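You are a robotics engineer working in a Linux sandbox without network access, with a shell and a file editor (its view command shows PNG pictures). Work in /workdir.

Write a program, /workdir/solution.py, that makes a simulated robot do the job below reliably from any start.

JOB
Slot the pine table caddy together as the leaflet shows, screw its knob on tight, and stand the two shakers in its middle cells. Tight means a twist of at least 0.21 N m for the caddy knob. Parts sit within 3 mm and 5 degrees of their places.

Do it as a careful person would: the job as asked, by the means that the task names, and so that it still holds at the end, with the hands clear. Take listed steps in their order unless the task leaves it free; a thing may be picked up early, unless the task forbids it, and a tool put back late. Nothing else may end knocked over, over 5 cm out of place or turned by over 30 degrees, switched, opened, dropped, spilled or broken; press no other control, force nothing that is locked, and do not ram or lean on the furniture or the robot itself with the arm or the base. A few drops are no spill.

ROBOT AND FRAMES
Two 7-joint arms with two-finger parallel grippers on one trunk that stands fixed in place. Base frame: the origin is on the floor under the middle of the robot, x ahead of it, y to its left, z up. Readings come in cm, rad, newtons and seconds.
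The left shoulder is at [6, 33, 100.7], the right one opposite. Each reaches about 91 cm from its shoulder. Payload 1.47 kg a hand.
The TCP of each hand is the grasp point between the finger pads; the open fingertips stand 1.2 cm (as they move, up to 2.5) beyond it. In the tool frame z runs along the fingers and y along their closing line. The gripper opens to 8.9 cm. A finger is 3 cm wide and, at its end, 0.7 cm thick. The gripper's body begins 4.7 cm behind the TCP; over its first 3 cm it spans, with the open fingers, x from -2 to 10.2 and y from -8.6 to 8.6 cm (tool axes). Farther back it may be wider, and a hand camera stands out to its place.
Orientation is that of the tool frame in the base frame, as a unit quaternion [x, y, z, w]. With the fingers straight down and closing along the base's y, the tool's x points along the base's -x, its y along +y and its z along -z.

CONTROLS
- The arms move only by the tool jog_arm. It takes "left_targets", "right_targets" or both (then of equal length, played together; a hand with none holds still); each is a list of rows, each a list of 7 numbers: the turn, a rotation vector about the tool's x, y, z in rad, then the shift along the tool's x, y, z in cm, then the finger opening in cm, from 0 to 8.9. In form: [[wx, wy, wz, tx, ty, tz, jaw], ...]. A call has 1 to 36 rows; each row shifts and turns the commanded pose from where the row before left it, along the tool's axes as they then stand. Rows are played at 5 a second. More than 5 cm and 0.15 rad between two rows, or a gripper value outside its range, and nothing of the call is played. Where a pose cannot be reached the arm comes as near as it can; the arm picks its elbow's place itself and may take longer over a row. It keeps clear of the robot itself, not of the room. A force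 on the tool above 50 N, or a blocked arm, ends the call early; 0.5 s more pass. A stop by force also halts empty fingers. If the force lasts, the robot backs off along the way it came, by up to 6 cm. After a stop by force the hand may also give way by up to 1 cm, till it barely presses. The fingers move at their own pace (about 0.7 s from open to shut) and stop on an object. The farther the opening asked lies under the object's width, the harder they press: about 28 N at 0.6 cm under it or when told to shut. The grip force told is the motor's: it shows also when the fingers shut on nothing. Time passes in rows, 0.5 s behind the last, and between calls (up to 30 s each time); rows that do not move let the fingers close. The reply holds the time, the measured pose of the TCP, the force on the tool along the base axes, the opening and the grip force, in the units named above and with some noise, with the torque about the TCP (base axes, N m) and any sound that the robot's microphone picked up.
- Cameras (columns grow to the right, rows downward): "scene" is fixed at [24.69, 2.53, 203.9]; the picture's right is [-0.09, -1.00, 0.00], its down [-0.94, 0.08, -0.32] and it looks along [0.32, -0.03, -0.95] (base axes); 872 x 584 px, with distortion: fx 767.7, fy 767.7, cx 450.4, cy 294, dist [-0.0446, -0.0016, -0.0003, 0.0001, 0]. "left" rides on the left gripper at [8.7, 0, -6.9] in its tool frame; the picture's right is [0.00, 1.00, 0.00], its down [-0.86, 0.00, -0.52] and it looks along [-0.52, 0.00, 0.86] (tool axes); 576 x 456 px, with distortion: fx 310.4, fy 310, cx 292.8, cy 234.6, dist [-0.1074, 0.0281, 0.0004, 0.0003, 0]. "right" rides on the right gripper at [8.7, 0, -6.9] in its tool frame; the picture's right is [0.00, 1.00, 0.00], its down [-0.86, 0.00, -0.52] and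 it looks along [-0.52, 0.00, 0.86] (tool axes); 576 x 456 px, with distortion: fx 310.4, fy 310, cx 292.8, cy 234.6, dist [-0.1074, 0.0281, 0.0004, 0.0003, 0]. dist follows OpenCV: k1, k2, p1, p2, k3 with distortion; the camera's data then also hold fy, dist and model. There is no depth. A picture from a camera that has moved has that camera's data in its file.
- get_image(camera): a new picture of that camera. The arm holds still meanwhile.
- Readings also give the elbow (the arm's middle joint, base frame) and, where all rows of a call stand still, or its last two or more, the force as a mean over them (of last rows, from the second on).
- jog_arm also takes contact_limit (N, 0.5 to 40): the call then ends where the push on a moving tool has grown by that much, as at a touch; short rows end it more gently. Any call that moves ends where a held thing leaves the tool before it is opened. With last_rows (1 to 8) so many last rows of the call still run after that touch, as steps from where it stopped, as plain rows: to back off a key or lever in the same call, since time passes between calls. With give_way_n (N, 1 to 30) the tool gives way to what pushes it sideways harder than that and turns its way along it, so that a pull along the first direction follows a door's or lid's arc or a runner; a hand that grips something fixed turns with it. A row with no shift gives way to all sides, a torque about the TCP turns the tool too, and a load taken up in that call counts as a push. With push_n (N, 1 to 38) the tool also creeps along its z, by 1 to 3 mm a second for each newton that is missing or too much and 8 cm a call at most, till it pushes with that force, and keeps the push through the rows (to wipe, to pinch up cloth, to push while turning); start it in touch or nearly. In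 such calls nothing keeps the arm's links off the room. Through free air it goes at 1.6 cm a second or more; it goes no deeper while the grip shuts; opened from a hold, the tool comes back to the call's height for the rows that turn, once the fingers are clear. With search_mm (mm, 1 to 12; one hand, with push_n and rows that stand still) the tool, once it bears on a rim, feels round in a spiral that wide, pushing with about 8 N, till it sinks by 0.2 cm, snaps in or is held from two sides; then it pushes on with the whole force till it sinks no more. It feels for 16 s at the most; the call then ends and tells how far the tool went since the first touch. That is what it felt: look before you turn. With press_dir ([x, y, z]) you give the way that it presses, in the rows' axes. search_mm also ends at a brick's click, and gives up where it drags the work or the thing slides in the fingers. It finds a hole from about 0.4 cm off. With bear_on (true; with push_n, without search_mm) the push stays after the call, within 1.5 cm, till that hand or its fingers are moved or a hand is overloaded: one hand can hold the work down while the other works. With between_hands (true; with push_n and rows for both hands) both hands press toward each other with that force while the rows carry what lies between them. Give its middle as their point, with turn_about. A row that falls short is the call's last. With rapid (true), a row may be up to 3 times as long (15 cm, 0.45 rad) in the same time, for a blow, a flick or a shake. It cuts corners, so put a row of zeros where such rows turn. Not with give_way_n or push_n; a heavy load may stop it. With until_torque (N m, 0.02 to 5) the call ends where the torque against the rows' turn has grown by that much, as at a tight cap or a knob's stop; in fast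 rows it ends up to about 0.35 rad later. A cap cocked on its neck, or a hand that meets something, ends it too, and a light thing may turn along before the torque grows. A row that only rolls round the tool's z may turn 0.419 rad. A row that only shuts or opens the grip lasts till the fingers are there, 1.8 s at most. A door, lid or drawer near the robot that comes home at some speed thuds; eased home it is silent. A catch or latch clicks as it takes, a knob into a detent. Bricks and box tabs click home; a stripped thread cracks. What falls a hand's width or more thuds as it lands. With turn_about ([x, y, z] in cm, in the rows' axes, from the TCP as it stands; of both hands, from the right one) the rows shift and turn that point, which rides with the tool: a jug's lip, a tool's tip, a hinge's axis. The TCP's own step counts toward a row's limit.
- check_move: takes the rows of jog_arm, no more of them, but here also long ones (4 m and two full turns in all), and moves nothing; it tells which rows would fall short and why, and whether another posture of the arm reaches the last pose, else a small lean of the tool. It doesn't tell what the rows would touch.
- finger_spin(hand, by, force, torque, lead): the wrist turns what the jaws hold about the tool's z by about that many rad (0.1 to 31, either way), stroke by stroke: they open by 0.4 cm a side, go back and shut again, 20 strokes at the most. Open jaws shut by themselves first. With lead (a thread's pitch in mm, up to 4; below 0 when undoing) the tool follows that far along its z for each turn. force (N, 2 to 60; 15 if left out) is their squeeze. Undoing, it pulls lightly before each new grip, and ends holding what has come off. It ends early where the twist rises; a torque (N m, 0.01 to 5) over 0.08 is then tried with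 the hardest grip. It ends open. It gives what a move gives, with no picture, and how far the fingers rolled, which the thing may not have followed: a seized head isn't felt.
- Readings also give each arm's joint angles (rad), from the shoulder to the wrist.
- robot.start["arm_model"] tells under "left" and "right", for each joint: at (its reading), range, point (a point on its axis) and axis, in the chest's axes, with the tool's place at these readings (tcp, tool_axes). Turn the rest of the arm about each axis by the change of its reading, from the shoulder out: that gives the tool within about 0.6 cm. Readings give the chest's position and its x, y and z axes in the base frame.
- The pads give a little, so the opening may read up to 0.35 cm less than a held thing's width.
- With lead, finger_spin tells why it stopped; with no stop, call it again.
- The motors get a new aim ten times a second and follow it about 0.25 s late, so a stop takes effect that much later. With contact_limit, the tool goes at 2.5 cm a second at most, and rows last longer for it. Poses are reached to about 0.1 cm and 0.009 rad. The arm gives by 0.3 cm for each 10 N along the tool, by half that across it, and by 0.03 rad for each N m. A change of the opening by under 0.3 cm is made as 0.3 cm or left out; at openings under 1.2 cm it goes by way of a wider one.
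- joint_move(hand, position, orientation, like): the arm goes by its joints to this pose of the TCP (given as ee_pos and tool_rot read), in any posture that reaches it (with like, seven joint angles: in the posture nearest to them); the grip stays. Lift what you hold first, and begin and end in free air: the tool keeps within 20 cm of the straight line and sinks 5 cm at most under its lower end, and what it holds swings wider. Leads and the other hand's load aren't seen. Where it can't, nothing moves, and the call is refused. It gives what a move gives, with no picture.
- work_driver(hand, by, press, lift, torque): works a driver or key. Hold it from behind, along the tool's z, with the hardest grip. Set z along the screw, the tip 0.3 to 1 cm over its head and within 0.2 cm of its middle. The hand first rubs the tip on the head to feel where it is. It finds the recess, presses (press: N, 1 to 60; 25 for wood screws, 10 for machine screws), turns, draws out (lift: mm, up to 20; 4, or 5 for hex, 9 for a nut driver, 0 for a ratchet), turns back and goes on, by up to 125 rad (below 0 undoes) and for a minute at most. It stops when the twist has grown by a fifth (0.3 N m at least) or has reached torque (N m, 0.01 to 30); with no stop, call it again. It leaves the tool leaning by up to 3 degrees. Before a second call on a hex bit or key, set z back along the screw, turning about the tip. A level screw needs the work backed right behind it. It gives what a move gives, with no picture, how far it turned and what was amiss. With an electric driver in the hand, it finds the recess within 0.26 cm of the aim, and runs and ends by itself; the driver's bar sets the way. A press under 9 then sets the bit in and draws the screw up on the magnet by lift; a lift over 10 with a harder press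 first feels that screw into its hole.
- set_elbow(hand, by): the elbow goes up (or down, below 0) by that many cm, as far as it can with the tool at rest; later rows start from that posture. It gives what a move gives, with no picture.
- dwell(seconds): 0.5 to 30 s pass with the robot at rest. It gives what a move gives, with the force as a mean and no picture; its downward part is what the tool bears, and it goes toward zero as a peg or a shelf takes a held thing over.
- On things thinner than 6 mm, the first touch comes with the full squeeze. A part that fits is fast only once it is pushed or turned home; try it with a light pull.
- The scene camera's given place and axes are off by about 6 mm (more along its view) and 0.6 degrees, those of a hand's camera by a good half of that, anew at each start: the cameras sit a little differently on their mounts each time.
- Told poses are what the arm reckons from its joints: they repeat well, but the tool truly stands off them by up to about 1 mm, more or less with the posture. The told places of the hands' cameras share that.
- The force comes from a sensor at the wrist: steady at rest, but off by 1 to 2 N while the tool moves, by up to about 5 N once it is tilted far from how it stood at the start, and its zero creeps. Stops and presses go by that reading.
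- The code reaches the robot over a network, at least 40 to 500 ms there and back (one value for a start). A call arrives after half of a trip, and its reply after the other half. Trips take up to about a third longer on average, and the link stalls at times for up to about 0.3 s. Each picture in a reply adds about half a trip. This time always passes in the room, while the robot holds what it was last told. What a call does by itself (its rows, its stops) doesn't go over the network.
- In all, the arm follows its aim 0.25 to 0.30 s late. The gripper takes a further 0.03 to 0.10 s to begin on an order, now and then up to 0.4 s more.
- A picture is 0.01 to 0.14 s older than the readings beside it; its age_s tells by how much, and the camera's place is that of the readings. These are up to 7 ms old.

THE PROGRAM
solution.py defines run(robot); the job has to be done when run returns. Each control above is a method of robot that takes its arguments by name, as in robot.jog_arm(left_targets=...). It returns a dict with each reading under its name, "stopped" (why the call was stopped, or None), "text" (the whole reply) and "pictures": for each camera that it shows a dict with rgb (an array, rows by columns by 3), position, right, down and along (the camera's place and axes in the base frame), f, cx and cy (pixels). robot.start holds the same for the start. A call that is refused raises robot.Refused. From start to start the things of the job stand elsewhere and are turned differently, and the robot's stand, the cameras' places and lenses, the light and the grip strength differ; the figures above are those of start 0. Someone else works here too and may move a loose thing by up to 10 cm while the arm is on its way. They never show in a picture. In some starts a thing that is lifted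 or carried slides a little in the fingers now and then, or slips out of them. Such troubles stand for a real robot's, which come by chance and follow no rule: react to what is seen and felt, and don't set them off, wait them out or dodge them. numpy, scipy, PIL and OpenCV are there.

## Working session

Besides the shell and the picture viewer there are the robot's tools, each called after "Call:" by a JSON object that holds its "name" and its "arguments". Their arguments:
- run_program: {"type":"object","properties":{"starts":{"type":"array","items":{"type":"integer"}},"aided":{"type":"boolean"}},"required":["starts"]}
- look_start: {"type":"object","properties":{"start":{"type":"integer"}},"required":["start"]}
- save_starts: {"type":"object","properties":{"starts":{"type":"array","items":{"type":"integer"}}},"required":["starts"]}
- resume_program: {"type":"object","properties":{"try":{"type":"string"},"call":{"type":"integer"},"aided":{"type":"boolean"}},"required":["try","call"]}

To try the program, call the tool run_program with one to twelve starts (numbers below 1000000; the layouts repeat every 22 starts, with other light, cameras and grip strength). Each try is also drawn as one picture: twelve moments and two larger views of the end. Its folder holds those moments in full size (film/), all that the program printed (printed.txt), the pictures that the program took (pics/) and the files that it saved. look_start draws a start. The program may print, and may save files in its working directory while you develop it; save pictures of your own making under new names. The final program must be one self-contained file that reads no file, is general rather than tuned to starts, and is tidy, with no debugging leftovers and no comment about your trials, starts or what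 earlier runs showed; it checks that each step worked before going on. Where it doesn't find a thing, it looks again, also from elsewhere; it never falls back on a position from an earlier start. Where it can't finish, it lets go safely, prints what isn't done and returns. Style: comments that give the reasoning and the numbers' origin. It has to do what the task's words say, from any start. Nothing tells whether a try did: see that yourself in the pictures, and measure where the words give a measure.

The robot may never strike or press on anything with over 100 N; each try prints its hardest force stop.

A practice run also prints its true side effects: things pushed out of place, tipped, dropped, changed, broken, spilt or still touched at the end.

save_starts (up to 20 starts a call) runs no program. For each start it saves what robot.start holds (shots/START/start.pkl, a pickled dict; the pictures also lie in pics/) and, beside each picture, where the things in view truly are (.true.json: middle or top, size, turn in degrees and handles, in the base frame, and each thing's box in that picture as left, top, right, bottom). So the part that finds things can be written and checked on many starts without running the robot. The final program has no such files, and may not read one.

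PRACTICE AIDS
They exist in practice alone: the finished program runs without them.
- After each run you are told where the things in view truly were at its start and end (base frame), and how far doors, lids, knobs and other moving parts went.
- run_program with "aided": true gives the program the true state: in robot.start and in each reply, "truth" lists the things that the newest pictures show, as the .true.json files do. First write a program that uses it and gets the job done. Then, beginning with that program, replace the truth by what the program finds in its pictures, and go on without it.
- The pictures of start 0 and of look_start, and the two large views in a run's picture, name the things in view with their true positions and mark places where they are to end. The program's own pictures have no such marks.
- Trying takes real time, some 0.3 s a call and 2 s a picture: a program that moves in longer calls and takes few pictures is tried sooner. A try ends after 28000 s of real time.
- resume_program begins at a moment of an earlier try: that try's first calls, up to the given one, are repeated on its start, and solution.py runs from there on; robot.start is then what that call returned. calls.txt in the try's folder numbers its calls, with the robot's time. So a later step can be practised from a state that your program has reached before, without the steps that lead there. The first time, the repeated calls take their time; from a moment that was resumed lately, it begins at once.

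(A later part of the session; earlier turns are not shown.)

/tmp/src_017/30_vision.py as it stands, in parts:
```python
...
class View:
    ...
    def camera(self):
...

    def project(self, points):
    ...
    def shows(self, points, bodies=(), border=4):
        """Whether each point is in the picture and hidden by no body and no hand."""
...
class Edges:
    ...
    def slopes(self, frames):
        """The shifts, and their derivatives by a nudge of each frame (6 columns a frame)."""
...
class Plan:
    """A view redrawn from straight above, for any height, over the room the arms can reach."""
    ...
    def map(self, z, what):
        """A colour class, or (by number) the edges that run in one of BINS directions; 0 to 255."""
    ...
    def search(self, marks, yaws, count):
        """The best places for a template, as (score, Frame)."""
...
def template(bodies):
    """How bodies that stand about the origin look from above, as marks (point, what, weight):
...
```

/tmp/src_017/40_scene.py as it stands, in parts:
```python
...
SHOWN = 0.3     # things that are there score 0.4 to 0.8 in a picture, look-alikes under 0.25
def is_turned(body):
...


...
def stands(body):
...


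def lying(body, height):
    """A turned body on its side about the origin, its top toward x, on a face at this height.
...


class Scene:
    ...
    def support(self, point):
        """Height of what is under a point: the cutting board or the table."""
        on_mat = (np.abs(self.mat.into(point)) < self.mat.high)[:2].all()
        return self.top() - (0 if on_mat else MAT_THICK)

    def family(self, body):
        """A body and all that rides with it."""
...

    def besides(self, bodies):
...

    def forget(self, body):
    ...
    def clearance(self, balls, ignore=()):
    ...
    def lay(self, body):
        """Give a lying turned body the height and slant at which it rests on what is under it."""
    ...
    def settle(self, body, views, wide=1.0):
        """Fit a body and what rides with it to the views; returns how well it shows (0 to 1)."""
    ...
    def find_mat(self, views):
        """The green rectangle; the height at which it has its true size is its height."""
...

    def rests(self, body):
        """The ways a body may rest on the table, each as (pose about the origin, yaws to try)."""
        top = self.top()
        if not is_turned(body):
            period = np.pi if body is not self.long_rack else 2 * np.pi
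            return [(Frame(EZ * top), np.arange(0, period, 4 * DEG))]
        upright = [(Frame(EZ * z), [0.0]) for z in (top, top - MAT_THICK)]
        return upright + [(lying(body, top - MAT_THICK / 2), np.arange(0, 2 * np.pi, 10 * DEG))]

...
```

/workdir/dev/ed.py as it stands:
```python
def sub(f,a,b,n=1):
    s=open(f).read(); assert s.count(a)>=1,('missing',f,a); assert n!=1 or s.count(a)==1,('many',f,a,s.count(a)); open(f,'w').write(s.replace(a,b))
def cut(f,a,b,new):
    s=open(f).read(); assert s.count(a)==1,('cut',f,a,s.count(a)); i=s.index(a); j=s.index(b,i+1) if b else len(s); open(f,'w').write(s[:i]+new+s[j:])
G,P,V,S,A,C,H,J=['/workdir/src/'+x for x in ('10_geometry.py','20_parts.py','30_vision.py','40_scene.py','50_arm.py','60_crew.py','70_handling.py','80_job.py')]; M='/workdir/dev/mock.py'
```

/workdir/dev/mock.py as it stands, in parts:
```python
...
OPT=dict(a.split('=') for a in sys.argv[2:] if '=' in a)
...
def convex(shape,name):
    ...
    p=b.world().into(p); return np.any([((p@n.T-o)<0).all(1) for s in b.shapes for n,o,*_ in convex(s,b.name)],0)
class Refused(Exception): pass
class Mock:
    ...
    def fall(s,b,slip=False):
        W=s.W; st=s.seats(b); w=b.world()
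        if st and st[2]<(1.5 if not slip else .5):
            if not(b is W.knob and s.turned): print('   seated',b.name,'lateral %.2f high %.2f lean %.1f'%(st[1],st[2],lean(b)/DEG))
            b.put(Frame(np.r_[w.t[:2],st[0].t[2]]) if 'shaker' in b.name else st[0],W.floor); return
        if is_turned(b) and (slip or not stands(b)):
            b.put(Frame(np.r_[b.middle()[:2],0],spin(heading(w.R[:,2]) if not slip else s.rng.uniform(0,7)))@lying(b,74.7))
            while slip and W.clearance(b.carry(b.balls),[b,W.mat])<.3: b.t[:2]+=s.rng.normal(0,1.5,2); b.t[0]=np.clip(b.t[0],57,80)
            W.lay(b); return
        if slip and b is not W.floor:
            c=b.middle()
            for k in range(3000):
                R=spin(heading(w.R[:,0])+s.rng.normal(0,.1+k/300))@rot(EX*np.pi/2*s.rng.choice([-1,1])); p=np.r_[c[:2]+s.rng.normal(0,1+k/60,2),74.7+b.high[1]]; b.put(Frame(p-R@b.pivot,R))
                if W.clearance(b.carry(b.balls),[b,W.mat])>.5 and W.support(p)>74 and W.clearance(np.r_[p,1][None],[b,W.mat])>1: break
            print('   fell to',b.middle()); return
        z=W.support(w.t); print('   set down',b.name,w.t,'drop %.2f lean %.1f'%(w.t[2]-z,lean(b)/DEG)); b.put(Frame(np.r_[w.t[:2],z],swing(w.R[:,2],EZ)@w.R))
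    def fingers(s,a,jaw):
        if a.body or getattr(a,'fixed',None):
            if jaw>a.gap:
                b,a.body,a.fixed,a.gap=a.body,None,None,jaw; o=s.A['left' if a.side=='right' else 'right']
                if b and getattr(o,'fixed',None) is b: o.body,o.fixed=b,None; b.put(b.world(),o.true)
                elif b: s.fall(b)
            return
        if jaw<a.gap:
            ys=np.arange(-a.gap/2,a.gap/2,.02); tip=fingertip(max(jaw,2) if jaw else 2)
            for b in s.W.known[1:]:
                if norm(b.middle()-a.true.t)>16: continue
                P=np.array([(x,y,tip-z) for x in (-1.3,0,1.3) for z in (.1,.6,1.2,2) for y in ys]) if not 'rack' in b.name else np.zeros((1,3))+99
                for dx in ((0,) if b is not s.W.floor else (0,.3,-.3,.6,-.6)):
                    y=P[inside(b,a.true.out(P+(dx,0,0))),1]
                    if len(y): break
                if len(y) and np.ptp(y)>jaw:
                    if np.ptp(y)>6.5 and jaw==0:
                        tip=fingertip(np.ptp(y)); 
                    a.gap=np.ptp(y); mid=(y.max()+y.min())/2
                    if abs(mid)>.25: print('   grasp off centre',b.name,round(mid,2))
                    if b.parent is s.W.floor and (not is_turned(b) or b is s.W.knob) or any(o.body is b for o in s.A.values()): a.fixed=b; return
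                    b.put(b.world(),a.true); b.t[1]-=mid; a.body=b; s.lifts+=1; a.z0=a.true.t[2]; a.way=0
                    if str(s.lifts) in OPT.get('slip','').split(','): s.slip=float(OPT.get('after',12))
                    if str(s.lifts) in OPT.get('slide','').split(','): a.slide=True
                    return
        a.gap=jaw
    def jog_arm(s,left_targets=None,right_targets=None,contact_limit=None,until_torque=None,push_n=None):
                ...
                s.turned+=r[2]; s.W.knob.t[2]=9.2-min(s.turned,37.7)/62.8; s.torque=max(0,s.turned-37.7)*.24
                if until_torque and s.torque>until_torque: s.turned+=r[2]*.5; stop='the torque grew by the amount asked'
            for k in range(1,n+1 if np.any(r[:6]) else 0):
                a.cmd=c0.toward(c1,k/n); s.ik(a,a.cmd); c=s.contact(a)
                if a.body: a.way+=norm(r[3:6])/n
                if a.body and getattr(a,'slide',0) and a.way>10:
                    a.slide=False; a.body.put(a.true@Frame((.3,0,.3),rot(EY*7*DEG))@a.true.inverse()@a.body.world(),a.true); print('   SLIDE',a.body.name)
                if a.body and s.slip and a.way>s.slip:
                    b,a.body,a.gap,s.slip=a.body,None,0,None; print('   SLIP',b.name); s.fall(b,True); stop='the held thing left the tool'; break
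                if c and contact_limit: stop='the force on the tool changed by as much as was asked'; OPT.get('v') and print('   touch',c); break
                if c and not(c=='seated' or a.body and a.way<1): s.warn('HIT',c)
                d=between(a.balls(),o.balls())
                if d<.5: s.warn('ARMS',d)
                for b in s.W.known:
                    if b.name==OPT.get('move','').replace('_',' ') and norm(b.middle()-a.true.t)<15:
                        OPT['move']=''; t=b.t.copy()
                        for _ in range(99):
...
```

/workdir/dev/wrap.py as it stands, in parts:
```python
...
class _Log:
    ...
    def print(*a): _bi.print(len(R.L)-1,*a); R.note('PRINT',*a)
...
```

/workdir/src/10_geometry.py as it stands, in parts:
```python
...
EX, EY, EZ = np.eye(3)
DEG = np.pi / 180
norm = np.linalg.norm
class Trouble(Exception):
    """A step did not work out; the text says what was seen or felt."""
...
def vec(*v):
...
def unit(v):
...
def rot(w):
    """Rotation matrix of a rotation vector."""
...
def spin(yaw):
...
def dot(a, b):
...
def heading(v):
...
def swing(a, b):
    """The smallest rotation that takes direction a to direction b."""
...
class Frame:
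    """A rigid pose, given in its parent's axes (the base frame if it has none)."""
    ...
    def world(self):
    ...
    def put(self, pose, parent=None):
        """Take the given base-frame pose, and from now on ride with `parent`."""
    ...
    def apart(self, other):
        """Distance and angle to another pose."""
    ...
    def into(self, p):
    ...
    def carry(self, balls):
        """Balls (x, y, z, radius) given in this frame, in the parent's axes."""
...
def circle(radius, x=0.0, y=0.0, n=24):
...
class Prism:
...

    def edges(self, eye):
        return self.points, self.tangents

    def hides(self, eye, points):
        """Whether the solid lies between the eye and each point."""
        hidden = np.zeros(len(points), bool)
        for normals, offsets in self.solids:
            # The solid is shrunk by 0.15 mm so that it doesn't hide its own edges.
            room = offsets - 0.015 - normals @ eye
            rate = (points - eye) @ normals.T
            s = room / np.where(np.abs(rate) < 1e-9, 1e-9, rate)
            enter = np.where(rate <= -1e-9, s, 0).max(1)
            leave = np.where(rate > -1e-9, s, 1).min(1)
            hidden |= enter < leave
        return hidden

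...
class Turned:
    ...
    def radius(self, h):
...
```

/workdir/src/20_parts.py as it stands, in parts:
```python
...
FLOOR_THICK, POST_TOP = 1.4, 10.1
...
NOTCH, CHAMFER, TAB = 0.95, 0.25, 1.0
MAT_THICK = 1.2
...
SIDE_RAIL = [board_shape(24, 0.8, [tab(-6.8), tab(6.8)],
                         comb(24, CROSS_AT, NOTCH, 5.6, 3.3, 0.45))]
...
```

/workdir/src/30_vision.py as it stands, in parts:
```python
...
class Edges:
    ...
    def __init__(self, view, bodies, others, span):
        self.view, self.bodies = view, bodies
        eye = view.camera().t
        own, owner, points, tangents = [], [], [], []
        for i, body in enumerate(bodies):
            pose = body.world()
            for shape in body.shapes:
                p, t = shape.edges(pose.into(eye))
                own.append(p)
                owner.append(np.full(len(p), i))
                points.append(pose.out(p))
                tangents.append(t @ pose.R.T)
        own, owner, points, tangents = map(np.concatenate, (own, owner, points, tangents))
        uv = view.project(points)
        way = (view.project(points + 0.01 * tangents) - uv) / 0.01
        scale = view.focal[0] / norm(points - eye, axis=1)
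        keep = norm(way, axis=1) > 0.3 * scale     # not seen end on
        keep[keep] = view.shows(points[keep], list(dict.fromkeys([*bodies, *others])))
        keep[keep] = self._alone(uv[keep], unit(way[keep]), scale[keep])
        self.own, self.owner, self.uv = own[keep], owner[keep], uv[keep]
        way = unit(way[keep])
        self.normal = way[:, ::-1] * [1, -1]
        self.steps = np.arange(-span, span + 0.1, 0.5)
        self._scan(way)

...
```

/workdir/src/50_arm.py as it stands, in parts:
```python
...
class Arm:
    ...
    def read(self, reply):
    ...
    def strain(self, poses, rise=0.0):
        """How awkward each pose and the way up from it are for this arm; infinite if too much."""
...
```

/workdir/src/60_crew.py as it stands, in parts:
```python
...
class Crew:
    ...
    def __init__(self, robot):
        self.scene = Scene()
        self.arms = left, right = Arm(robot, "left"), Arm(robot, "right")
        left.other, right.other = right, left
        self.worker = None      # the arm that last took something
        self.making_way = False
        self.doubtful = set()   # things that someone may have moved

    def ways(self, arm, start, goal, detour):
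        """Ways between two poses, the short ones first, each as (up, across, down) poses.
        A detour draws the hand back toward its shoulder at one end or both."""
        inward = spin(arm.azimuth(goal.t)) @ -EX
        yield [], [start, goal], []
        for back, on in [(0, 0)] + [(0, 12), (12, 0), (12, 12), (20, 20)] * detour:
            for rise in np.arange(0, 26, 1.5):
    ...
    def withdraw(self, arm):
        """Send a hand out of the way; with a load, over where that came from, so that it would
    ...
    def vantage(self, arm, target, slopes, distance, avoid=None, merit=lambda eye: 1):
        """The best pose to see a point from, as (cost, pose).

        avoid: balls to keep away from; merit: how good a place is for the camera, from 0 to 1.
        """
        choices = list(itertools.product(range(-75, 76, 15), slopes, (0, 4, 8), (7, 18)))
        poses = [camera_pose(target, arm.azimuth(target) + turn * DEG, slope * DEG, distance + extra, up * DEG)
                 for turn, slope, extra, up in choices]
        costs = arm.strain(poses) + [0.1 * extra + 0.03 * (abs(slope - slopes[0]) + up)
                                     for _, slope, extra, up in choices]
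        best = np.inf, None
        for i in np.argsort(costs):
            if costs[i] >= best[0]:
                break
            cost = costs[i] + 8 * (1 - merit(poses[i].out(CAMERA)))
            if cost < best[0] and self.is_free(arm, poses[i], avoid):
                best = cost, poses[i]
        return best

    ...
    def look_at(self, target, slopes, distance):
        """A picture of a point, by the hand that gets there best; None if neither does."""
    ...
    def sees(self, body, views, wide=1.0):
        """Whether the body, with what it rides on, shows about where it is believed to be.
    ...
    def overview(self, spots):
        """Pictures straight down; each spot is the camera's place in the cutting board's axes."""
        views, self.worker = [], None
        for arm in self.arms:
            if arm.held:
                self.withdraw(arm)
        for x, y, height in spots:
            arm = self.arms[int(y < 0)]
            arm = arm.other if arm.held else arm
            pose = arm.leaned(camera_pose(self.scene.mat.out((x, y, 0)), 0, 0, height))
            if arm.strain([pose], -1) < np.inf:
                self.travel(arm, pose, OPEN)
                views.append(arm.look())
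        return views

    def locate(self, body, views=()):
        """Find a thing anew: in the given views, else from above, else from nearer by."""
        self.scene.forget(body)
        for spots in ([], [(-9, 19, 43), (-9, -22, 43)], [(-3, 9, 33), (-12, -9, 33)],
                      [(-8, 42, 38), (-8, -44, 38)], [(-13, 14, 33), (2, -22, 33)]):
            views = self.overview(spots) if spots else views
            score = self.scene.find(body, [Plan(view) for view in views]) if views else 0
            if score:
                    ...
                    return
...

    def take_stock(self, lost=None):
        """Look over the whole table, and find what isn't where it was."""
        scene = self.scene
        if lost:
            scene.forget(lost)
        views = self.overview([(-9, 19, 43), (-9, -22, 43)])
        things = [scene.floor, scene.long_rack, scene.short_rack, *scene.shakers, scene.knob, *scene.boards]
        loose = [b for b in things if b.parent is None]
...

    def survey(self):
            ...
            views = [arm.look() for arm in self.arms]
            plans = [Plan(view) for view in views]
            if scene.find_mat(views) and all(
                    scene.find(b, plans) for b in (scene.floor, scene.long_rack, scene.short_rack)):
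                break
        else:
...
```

```bash
cd /workdir; python - <<'E'
exec(open('dev/ed.py').read())
# ---------------- geometry / vision
sub(G,'''    def hides(self, eye, points):
        pose = self.world()
''','''    def edges(self, eye):
        """Points on its edges and outlines, with their directions, in the base frame."""
        pose = self.world()
        points, tangents = map(np.vstack, zip(*(s.edges(pose.into(eye)) for s in self.shapes)))
        return pose.out(points), tangents @ pose.R.T

    def hides(self, eye, points):
        pose = self.world()
''')
cut(V,"        own, owner, points, tangents = [], [], [], []\n","        uv = view.project(points)\n        way =",'''        points, tangents = zip(*(body.edges(eye) for body in bodies))
        own = np.vstack([body.world().into(p) for body, p in zip(bodies, points)])
        owner = np.repeat(np.arange(len(bodies)), list(map(len, points)))
        points, tangents = np.vstack(points), np.vstack(tangents)
''')
open(V,'a').write('''

class Traces(Plan):
    """The edges in a view that no known thing accounts for, redrawn for one height."""

    def __init__(self, view, z, known):
        super().__init__(view)
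        self.z, self.eye = z, view.camera().t
        points, tangents = map(np.vstack, zip(*(body.edges(self.eye) for body in known)))
        seen = view.shows(points, known)
        self.edges = np.array([self.map(z, k) for k in range(self.BINS)])
        explained = np.zeros_like(self.edges)
        for step, turn in itertools.product((-0.15, 0.15), (-1, 0, 1)):
            k, i, j = self.cells((points + step * tangents)[seen], tangents[seen])
            explained[(k + turn) % self.BINS, i, j] = 1
        for k in range(self.BINS):
            self.edges[k] *= 1 - cv2.dilate(explained[k], np.ones((4, 4)))
            self.maps[z, k] = self.edges[k]

    def slide(self, points, heights):
        """The points moved along their lines of sight to other heights."""
        ray = points - self.eye
        return self.eye + ray * (heights - self.eye[2]) / ray[..., 2:]

    def cells(self, points, tangents):
        """Where edge points show: the number of their direction, and their cell."""
        flat = self.slide(points, self.z)
        way = heading(self.slide(points + 0.01 * tangents, self.z) - flat)
        i, j = (np.clip(np.rint((flat[..., k] - axis[0]) / self.CELL).astype(int), 0, len(axis) - 1)
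                for k, axis in enumerate((self.X, self.Y)))
        return np.rint(way * self.BINS / np.pi).astype(int) % self.BINS, i, j

    def strength(self, points, tangents):
        """How well each set of edge points shows, from 0 to 1."""
        return self.edges[self.cells(points, tangents)].mean(-1) / 255


def straight_edges(traces, heights, allowed):
    """Straight edges in space, 11 cm long, that all views show; the best first, each as a Frame
    with x along it. An edge from one view is slid along its lines of sight to suit the others."""
    xs, found = np.linspace(-5.5, 5.5, 23), []
    pairs = np.array([p for p in itertools.product(heights, heights) if abs(p[0] - p[1]) < 8])
    for own in traces:
        marks = [(vec(x, 0, own.z), 0.0, 1 / len(xs)) for x in xs]
        for _, place in own.search(marks, np.arange(0, np.pi, 2 * DEG), 80):
            ends = own.slide(place.out([(xs[0], 0, own.z), (xs[-1], 0, own.z)]), pairs[..., None])
            middle, span = ends.mean(1), ends[:, 1] - ends[:, 0]
            points = middle[:, None] + xs[:, None] / 11 * span[:, None]
            scores = allowed(middle) * sum(t.strength(points, span[:, None]) for t in traces)
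            best = np.argmax(scores)
            found.append((scores[best], Frame(middle[best], swing(EX, unit(span[best])))))
    edges = []
    for score, edge in sorted(found, key=lambda hit: -hit[0]):
        ends = edge.out([-4 * EX, 4 * EX])
        if score and all(np.any(np.abs(e.into(ends)) > (12, 0.6, 1.0)) for e in edges):
            edges.append(edge)
    return edges


def board_along(edge, board, traces):
    """The best pose for a board that has this as a long edge of one face, as (score, pose)."""
    shape, (_, half, height) = board.shapes[0], board.high
    face = np.flatnonzero(shape.points[:, 1] > half - 0.01)[::3]
    shifts, best = np.arange(-8, 8.1, 0.3)[:, None] * EX, (-1, None)
    for z, roll in itertools.product((TAB * (board.shapes is SIDE_RAIL), height), range(0, 360, 12)):
        plane = edge @ Frame(R=rot(EX * roll * DEG)) @ Frame(-z * EZ)
        points = plane.out(shape.points[face] * [1, 0, 1] + shifts[:, None])
        facing = np.array([unit(t.eye - edge.t) @ plane.R[:, 1] for t in traces])
        weights = np.minimum(np.abs(facing) / 0.4, 1)       # a face seen edge on tells nothing
        scores = sum(w * t.strength(points, shape.tangents[face] @ plane.R.T)
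                     for w, t in zip(weights, traces)) / (weights.sum() + 0.5)
        if scores.max() > best[0]:
            behind = -np.sign(facing.sum()) * half * EY
            best = scores.max(), plane @ Frame(shifts[np.argmax(scores)] + behind)
    return best
''')
# ---------------- scene
sub(S,'''        """Height of what is under a point: the cutting board or the table."""
        on_mat = (np.abs(self.mat.into(point)) < self.mat.high)[:2].all()
        return self.top() - (0 if on_mat else MAT_THICK)
''','''        """Height of what is under a point: the caddy's floor, the cutting board or the table."""
        on_mat, on_floor = ((np.abs(b.world().into(point)) < b.high)[:2].all() for b in (self.mat, self.floor))
        return self.top() + (FLOOR_THICK if on_floor else 0 if on_mat else -MAT_THICK)
''')
cut(S,"    def rests(self, body):",None,'''    def rests(self, body, fallen):
        """The ways a body may rest, each as (pose about the origin, yaws to try, whether aslant).
        What has fallen may also be on a rack, or in or on top of the caddy."""
        top, around = self.top(), np.arange(0, 2 * np.pi, 10 * DEG)
        if not is_turned(body):
            period = np.pi if body is not self.long_rack else 2 * np.pi
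            return [(Frame(EZ * top), np.arange(0, period, 4 * DEG), False)]
        rests = [(Frame(EZ * (top + z)), [0.0], False) for z in (0, -MAT_THICK, FLOOR_THICK)[:2 + fallen]]
        rests += [(lying(body, top + z), around, False) for z in (-MAT_THICK / 2, 1.8, 7)[:1 + 2 * fallen]]
        for tilt, z in itertools.product((30, 60, 120, 150) * fallen, (4, 7)):
            R = rot(EY * tilt * DEG)
            rests.append((Frame(EZ * (top + z) - R @ body.pivot, R), around, True))
        return rests

    def near_mat(self, points):
        x, y, _ = self.mat.into(points).T
        return (x > -24) & (x < 19) & (np.abs(y) < 62)

    def possible(self, body):
        """Whether the body would rest on something near the cutting board, and be in nothing."""
        pose, ignore = body.world(), [self.mat, self.backdrop, *self.family(body)]
        if body.tipped:
            rests = -0.6 < self.clearance(pose.carry(body.balls), ignore[1:]) < 0.8
        else:
            rests = not (is_turned(body) and stands(body)) or abs(pose.t[2] - self.support(pose.t)) < 0.8
        solid = np.vstack([body.balls, np.r_[body.pivot, 0.7]])
        return rests and self.near_mat(body.middle()) and self.clearance(pose.carry(solid), ignore) > -1.05

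    def find(self, body, views, fallen=False):
        """Search the views for a body; the best few places are fitted. Returns how well it shows."""
        before, best = body.world(), (SHOWN, None, False)
        body.home = None
        self.forget(body)
        for pose, tipped in self.lies(body, views) if body in self.boards else self.places(body, views, fallen):
            body.put(pose)
            body.tipped = tipped
            score = self.settle(body, views, 0.6 + 0.6 * fallen * is_turned(body))
            if score > best[0] and self.possible(body):
                best = score, body.world(), tipped
            if best[0] > 0.6:
                break
        score, pose, body.tipped = best
        body.put(pose or before)
        self.known += self.family(body) if pose else []
        return score if pose else 0.0

    def places(self, body, views, fallen):
        """Likely poses for a body, each with whether it is aslant: by templates seen from above."""
        rests, queue = self.rests(body, fallen), []
        hits = [[] for _ in rests]
        for plan in map(Plan, views):
            for (rest, yaws, _), found in zip(rests, hits):
                body.put(rest)
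                found += plan.search(template(self.family(body)), yaws, 25)
        for (rest, _, body.tipped), found in zip(rests, hits):
            places = []
            for score, place in sorted(found, key=lambda hit: -hit[0]):
                body.put(place @ rest)
                new = all(np.greater(place.apart(p), (1.0, 20 * DEG)).any() for p in places)
                if new and len(places) < 4 and (body.tipped and self.near_mat(body.t) or self.possible(body)):
                    queue.append((len(places) - score, body.world(), body.tipped))
                    places.append(place)
        return [entry[1:] for entry in sorted(queue, key=lambda entry: entry[0])[:20]]

    def lies(self, board, views):
        """Likely poses for a loose board, which may lie or lean in any way: first straight edges
        that nothing accounts for are sought, then its outline along them."""
        traces = [Traces(view, round(self.top()) + 3, self.known) for view in views]
        edges = straight_edges(traces, self.top() + np.arange(-0.6, 13, 0.4), self.near_mat)
        hits = [board_along(edge, board, traces) for edge in edges[:30]]
        return [(pose, True) for _, pose in sorted(hits, key=lambda hit: -hit[0])[:8]]
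''')
# ---------------- crew
sub(C,'''        self.doubtful = set()   # things that someone may have moved
''','''        self.doubtful = set()   # things that someone may have moved
        self.fallen = set()     # things that have slipped out of the fingers
        self.failures, self.dice = 0, np.random.default_rng(0)

    def whim(self, *shape):
        """Chance costs that grow with a step's failures, so that a new try isn't the same one."""
        return self.dice.random(shape) * min(self.failures, 3)
''')
sub(C,'''        costs = arm.strain(poses) + [0.1 * extra + 0.03 * (abs(slope - slopes[0]) + up)
                                     for _, slope, extra, up in choices]
''','''        costs = arm.strain(poses) + self.whim(len(poses)) + [
            0.1 * extra + 0.03 * (abs(slope - slopes[0]) + up) for _, slope, extra, up in choices]
''')
cut(C,"    def locate(self, body, views=()):","    def take_stock(",'''    def locate(self, body, views):
        """Find a thing anew: in the given views from above, else in others from nearer by."""
        scene, views, fallen = self.scene, list(views), body in self.fallen
        scene.forget(body)
        # Telling how a fallen thing leans takes pictures from places that aren't in one line.
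        x, y, _ = np.clip(scene.mat.into(body.middle()), (-8, -30, 0), (0, 30, 0))
        rounds = [[(x - 11, y, 33), (x + 2, y, 33)] * fallen, [(-3, 9, 33), (-12, -9, 33)],
                  [(-8, 42, 38), (-8, -44, 38)], [(-13, 14, 33), (2, -22, 33)]]
        for k, spots in enumerate(rounds):
            views = views[:2 * fallen or 2 * (k == 0)] + self.overview(spots)
            score = views and (scene.find(body, views) or (fallen or k == 3) and is_turned(body)
                               and scene.find(body, views, True))
            if score:
                # What shows poorly is confirmed from close by, and from another side.
                near = score < 1.8 * SHOWN and self.look_at(body.middle(), (15, 0, 30), 21)
                if not near or self.sees(body, [near]):
                    return self.fallen.discard(body)
                scene.forget(body)
        raise Trouble(f"the {body.name} is nowhere to be seen")

''')
sub(C,'''        if lost:
            scene.forget(lost)
''','''        if lost:
            scene.forget(lost)
            self.fallen.add(lost)
''')
sub(C,'''            plans = [Plan(view) for view in views]
            if scene.find_mat(views) and all(
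                    scene.find(b, plans) for''','''            if scene.find_mat(views) and all(
                    scene.find(b, views) for''')
sub(C,'''        views, self.worker = [], None
        for arm in self.arms:
            if arm.held:
                self.withdraw(arm)
''','''        views, self.worker = [], None
        for arm in self.arms:
            if arm.held and spots:
                self.withdraw(arm)
''')
E
cat > dev/phys.py <<'E'
"""exec in mock: drop(W,b,v) lets a body fall among W.known (penalty contacts)"""
def pieces(b):
    out=[]
    for sh in b.shapes:
        for n,o,lo,hi,_ in convex(sh,b.name): out.append((n,o,lo,hi))
    return out
def packed(ps):
    m=max(len(n) for n,o in ps); N=np.zeros((len(ps),m,3)); O=np.full((len(ps),m),1e3)
    for k,(n,o) in enumerate(ps): N[k,:len(n)]=n; O[k,:len(n)]=o
    return N,O
def surface(b):
    if is_turned(b):
        sh=b.shapes[0]; h=np.r_[sh.h,np.arange(.5,sh.h[-1],.8)]; return np.vstack([np.c_[circle(sh.radius(z),n=14),np.full(14,z)] for z in h])
    P=[]
    for sh in b.shapes:
        if isinstance(sh,Prism): P.append(sh.points[np.unique(np.rint(sh.points/.35),axis=0,return_index=True)[1]])
        elif sh.r.max()>0: P+=[np.c_[circle(.3,n=6),np.full(6,z)] for z in np.arange(sh.h[-1],sh.h[0],-.4)]
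    return np.vstack(P)
def drop(W,b,v,w,T=1.6):
    others=W.besides(W.family(b)); ps=[(EZ[None],vec(73.5))]; lo=[vec(-999,-999,0)]; hi=[vec(999,999,73.5)]; Q=[]
    for x in others:
        F=x.world()
        for n,o,l,h in pieces(x):
            n=n@F.R.T; ps.append((n,o+n@F.t)); c=F.out(np.array(list(itertools.product(*zip(l,h))))); lo.append(c.min(0)); hi.append(c.max(0))
        Q.append(F.out(surface(x)))
    N,O=packed(ps); lo,hi,Q=np.array(lo),np.array(hi),np.vstack(Q); c0=b.pivot; P=surface(b)-c0
    BN,BO=packed([(n,o-n@c0) for n,o,_,_ in pieces(b)]); e=b.high-b.low; I=vec(e[1]**2+e[2]**2,e[0]**2+e[2]**2,e[0]**2+e[1]**2)/12
    c,R=b.middle(),b.world().R; dt=4e-4; K=3e5; calm=0; bl,bh=b.low-c0,b.high-c0
    for it in range(int(T/dt)):
        p=c+P@R.T
        if it%15==0:
            i,j=np.nonzero(((p[:,None]>lo-1.3)&(p[:,None]<hi+1.3)).all(2)); q=(Q-c)@R; Qn=Q[((q>bl-1.3)&(q<bh+1.3)).all(1)]
        D=np.einsum('kmd,kd->km',N[j],p[i])-O[j]; d=D.max(1,initial=-9); h=d<0; pts=[p[i[h]]]; ns=[N[j[h],D[h].argmax(1)]] if h.any() else [np.zeros((0,3))]; ds=[d[h]]
        if len(Qn):
            D=np.einsum('pmd,kd->kpm',BN,(Qn-c)@R)-BO; d=D.max(2); a,k=np.nonzero(d<0)
            if len(a): pts.append(Qn[a]); ns.append(-BN[k,D[a,k].argmax(1)]@R.T); ds.append(d[a,k])
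        pts,ns,ds=np.vstack(pts),np.vstack(ns),np.concatenate(ds); F=vec(0,0,-981); M=np.zeros(3)
        if len(ds):
            r=pts-c; u=v+np.cross(w,r); un=dot(u,ns); ut=u-un[:,None]*ns; m=max(len(ds),3); fn=np.maximum(-K*ds-650*un,0)/m; sp=norm(ut,axis=1)+1e-9
            f=fn[:,None]*ns-ut*(np.minimum(.6*fn/sp,700/m))[:,None]; F=F+f.sum(0); M=np.cross(r,f).sum(0); w=w*(1-3*dt)
        v=v+F*dt; w=w+R@((R.T@M)/I)*dt; c=c+v*dt; R=rot(w*dt)@R
        calm=calm+1 if norm(v)<1.2 and norm(w)<.35 and len(ds) else 0
        if calm>250: break
    b.put(Frame(c-R@c0,R))
E
python - <<'E'
exec(open('/workdir/dev/ed.py').read())
sub(M,"class Refused(Exception): pass","exec(open('/workdir/dev/phys.py').read())\nclass Refused(Exception): pass")
cut(M,"        if is_turned(b) and (slip or not stands(b)):","        z=W.support(w.t)",'''        if slip and b is not W.floor:
            drop(W,b,s.vel+s.rng.normal(0,3,3),s.rng.normal(0,1,3)); m=W.mat.into(b.middle()); print('   fell to mat',m,'axes up',b.R[2]); b.fell=True
            if m[0]<-20 or m[0]>17: print('   !! off the table')
            return
        if is_turned(b) and not stands(b):
            b.put(Frame(np.r_[b.middle()[:2],0],spin(heading(w.R[:,2])))@lying(b,74.7)); W.lay(b); return
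        if not is_turned(b) and b is not W.floor: print('   let fall',b.name); drop(W,b,np.zeros(3),s.rng.normal(0,.3,3)); return
''')
sub(M,"z=W.support(w.t);","z=W.support(w.t) if b is not W.floor else 74.7;")
sub(M,"s.slip=float(OPT.get('after',12))","s.slip=float(OPT.get('after',12))\n                    if OPT.get('slip','') and any(k in b.name for k in OPT['slip'].split(',')+['']*(OPT['slip']=='all')) and not hasattr(b,'fell'): s.slip=s.rng.uniform(3,38)")
sub(M,"b,a.body,a.gap,s.slip=a.body,None,0,None;","s.vel=(c1.t-c0.t)/.2; b,a.body,a.gap,s.slip=a.body,None,0,None;")
sub(M,"if jaw>a.gap:\n","if jaw>a.gap:\n                s.slip=None\n")
E
```

```text
(no output)
```

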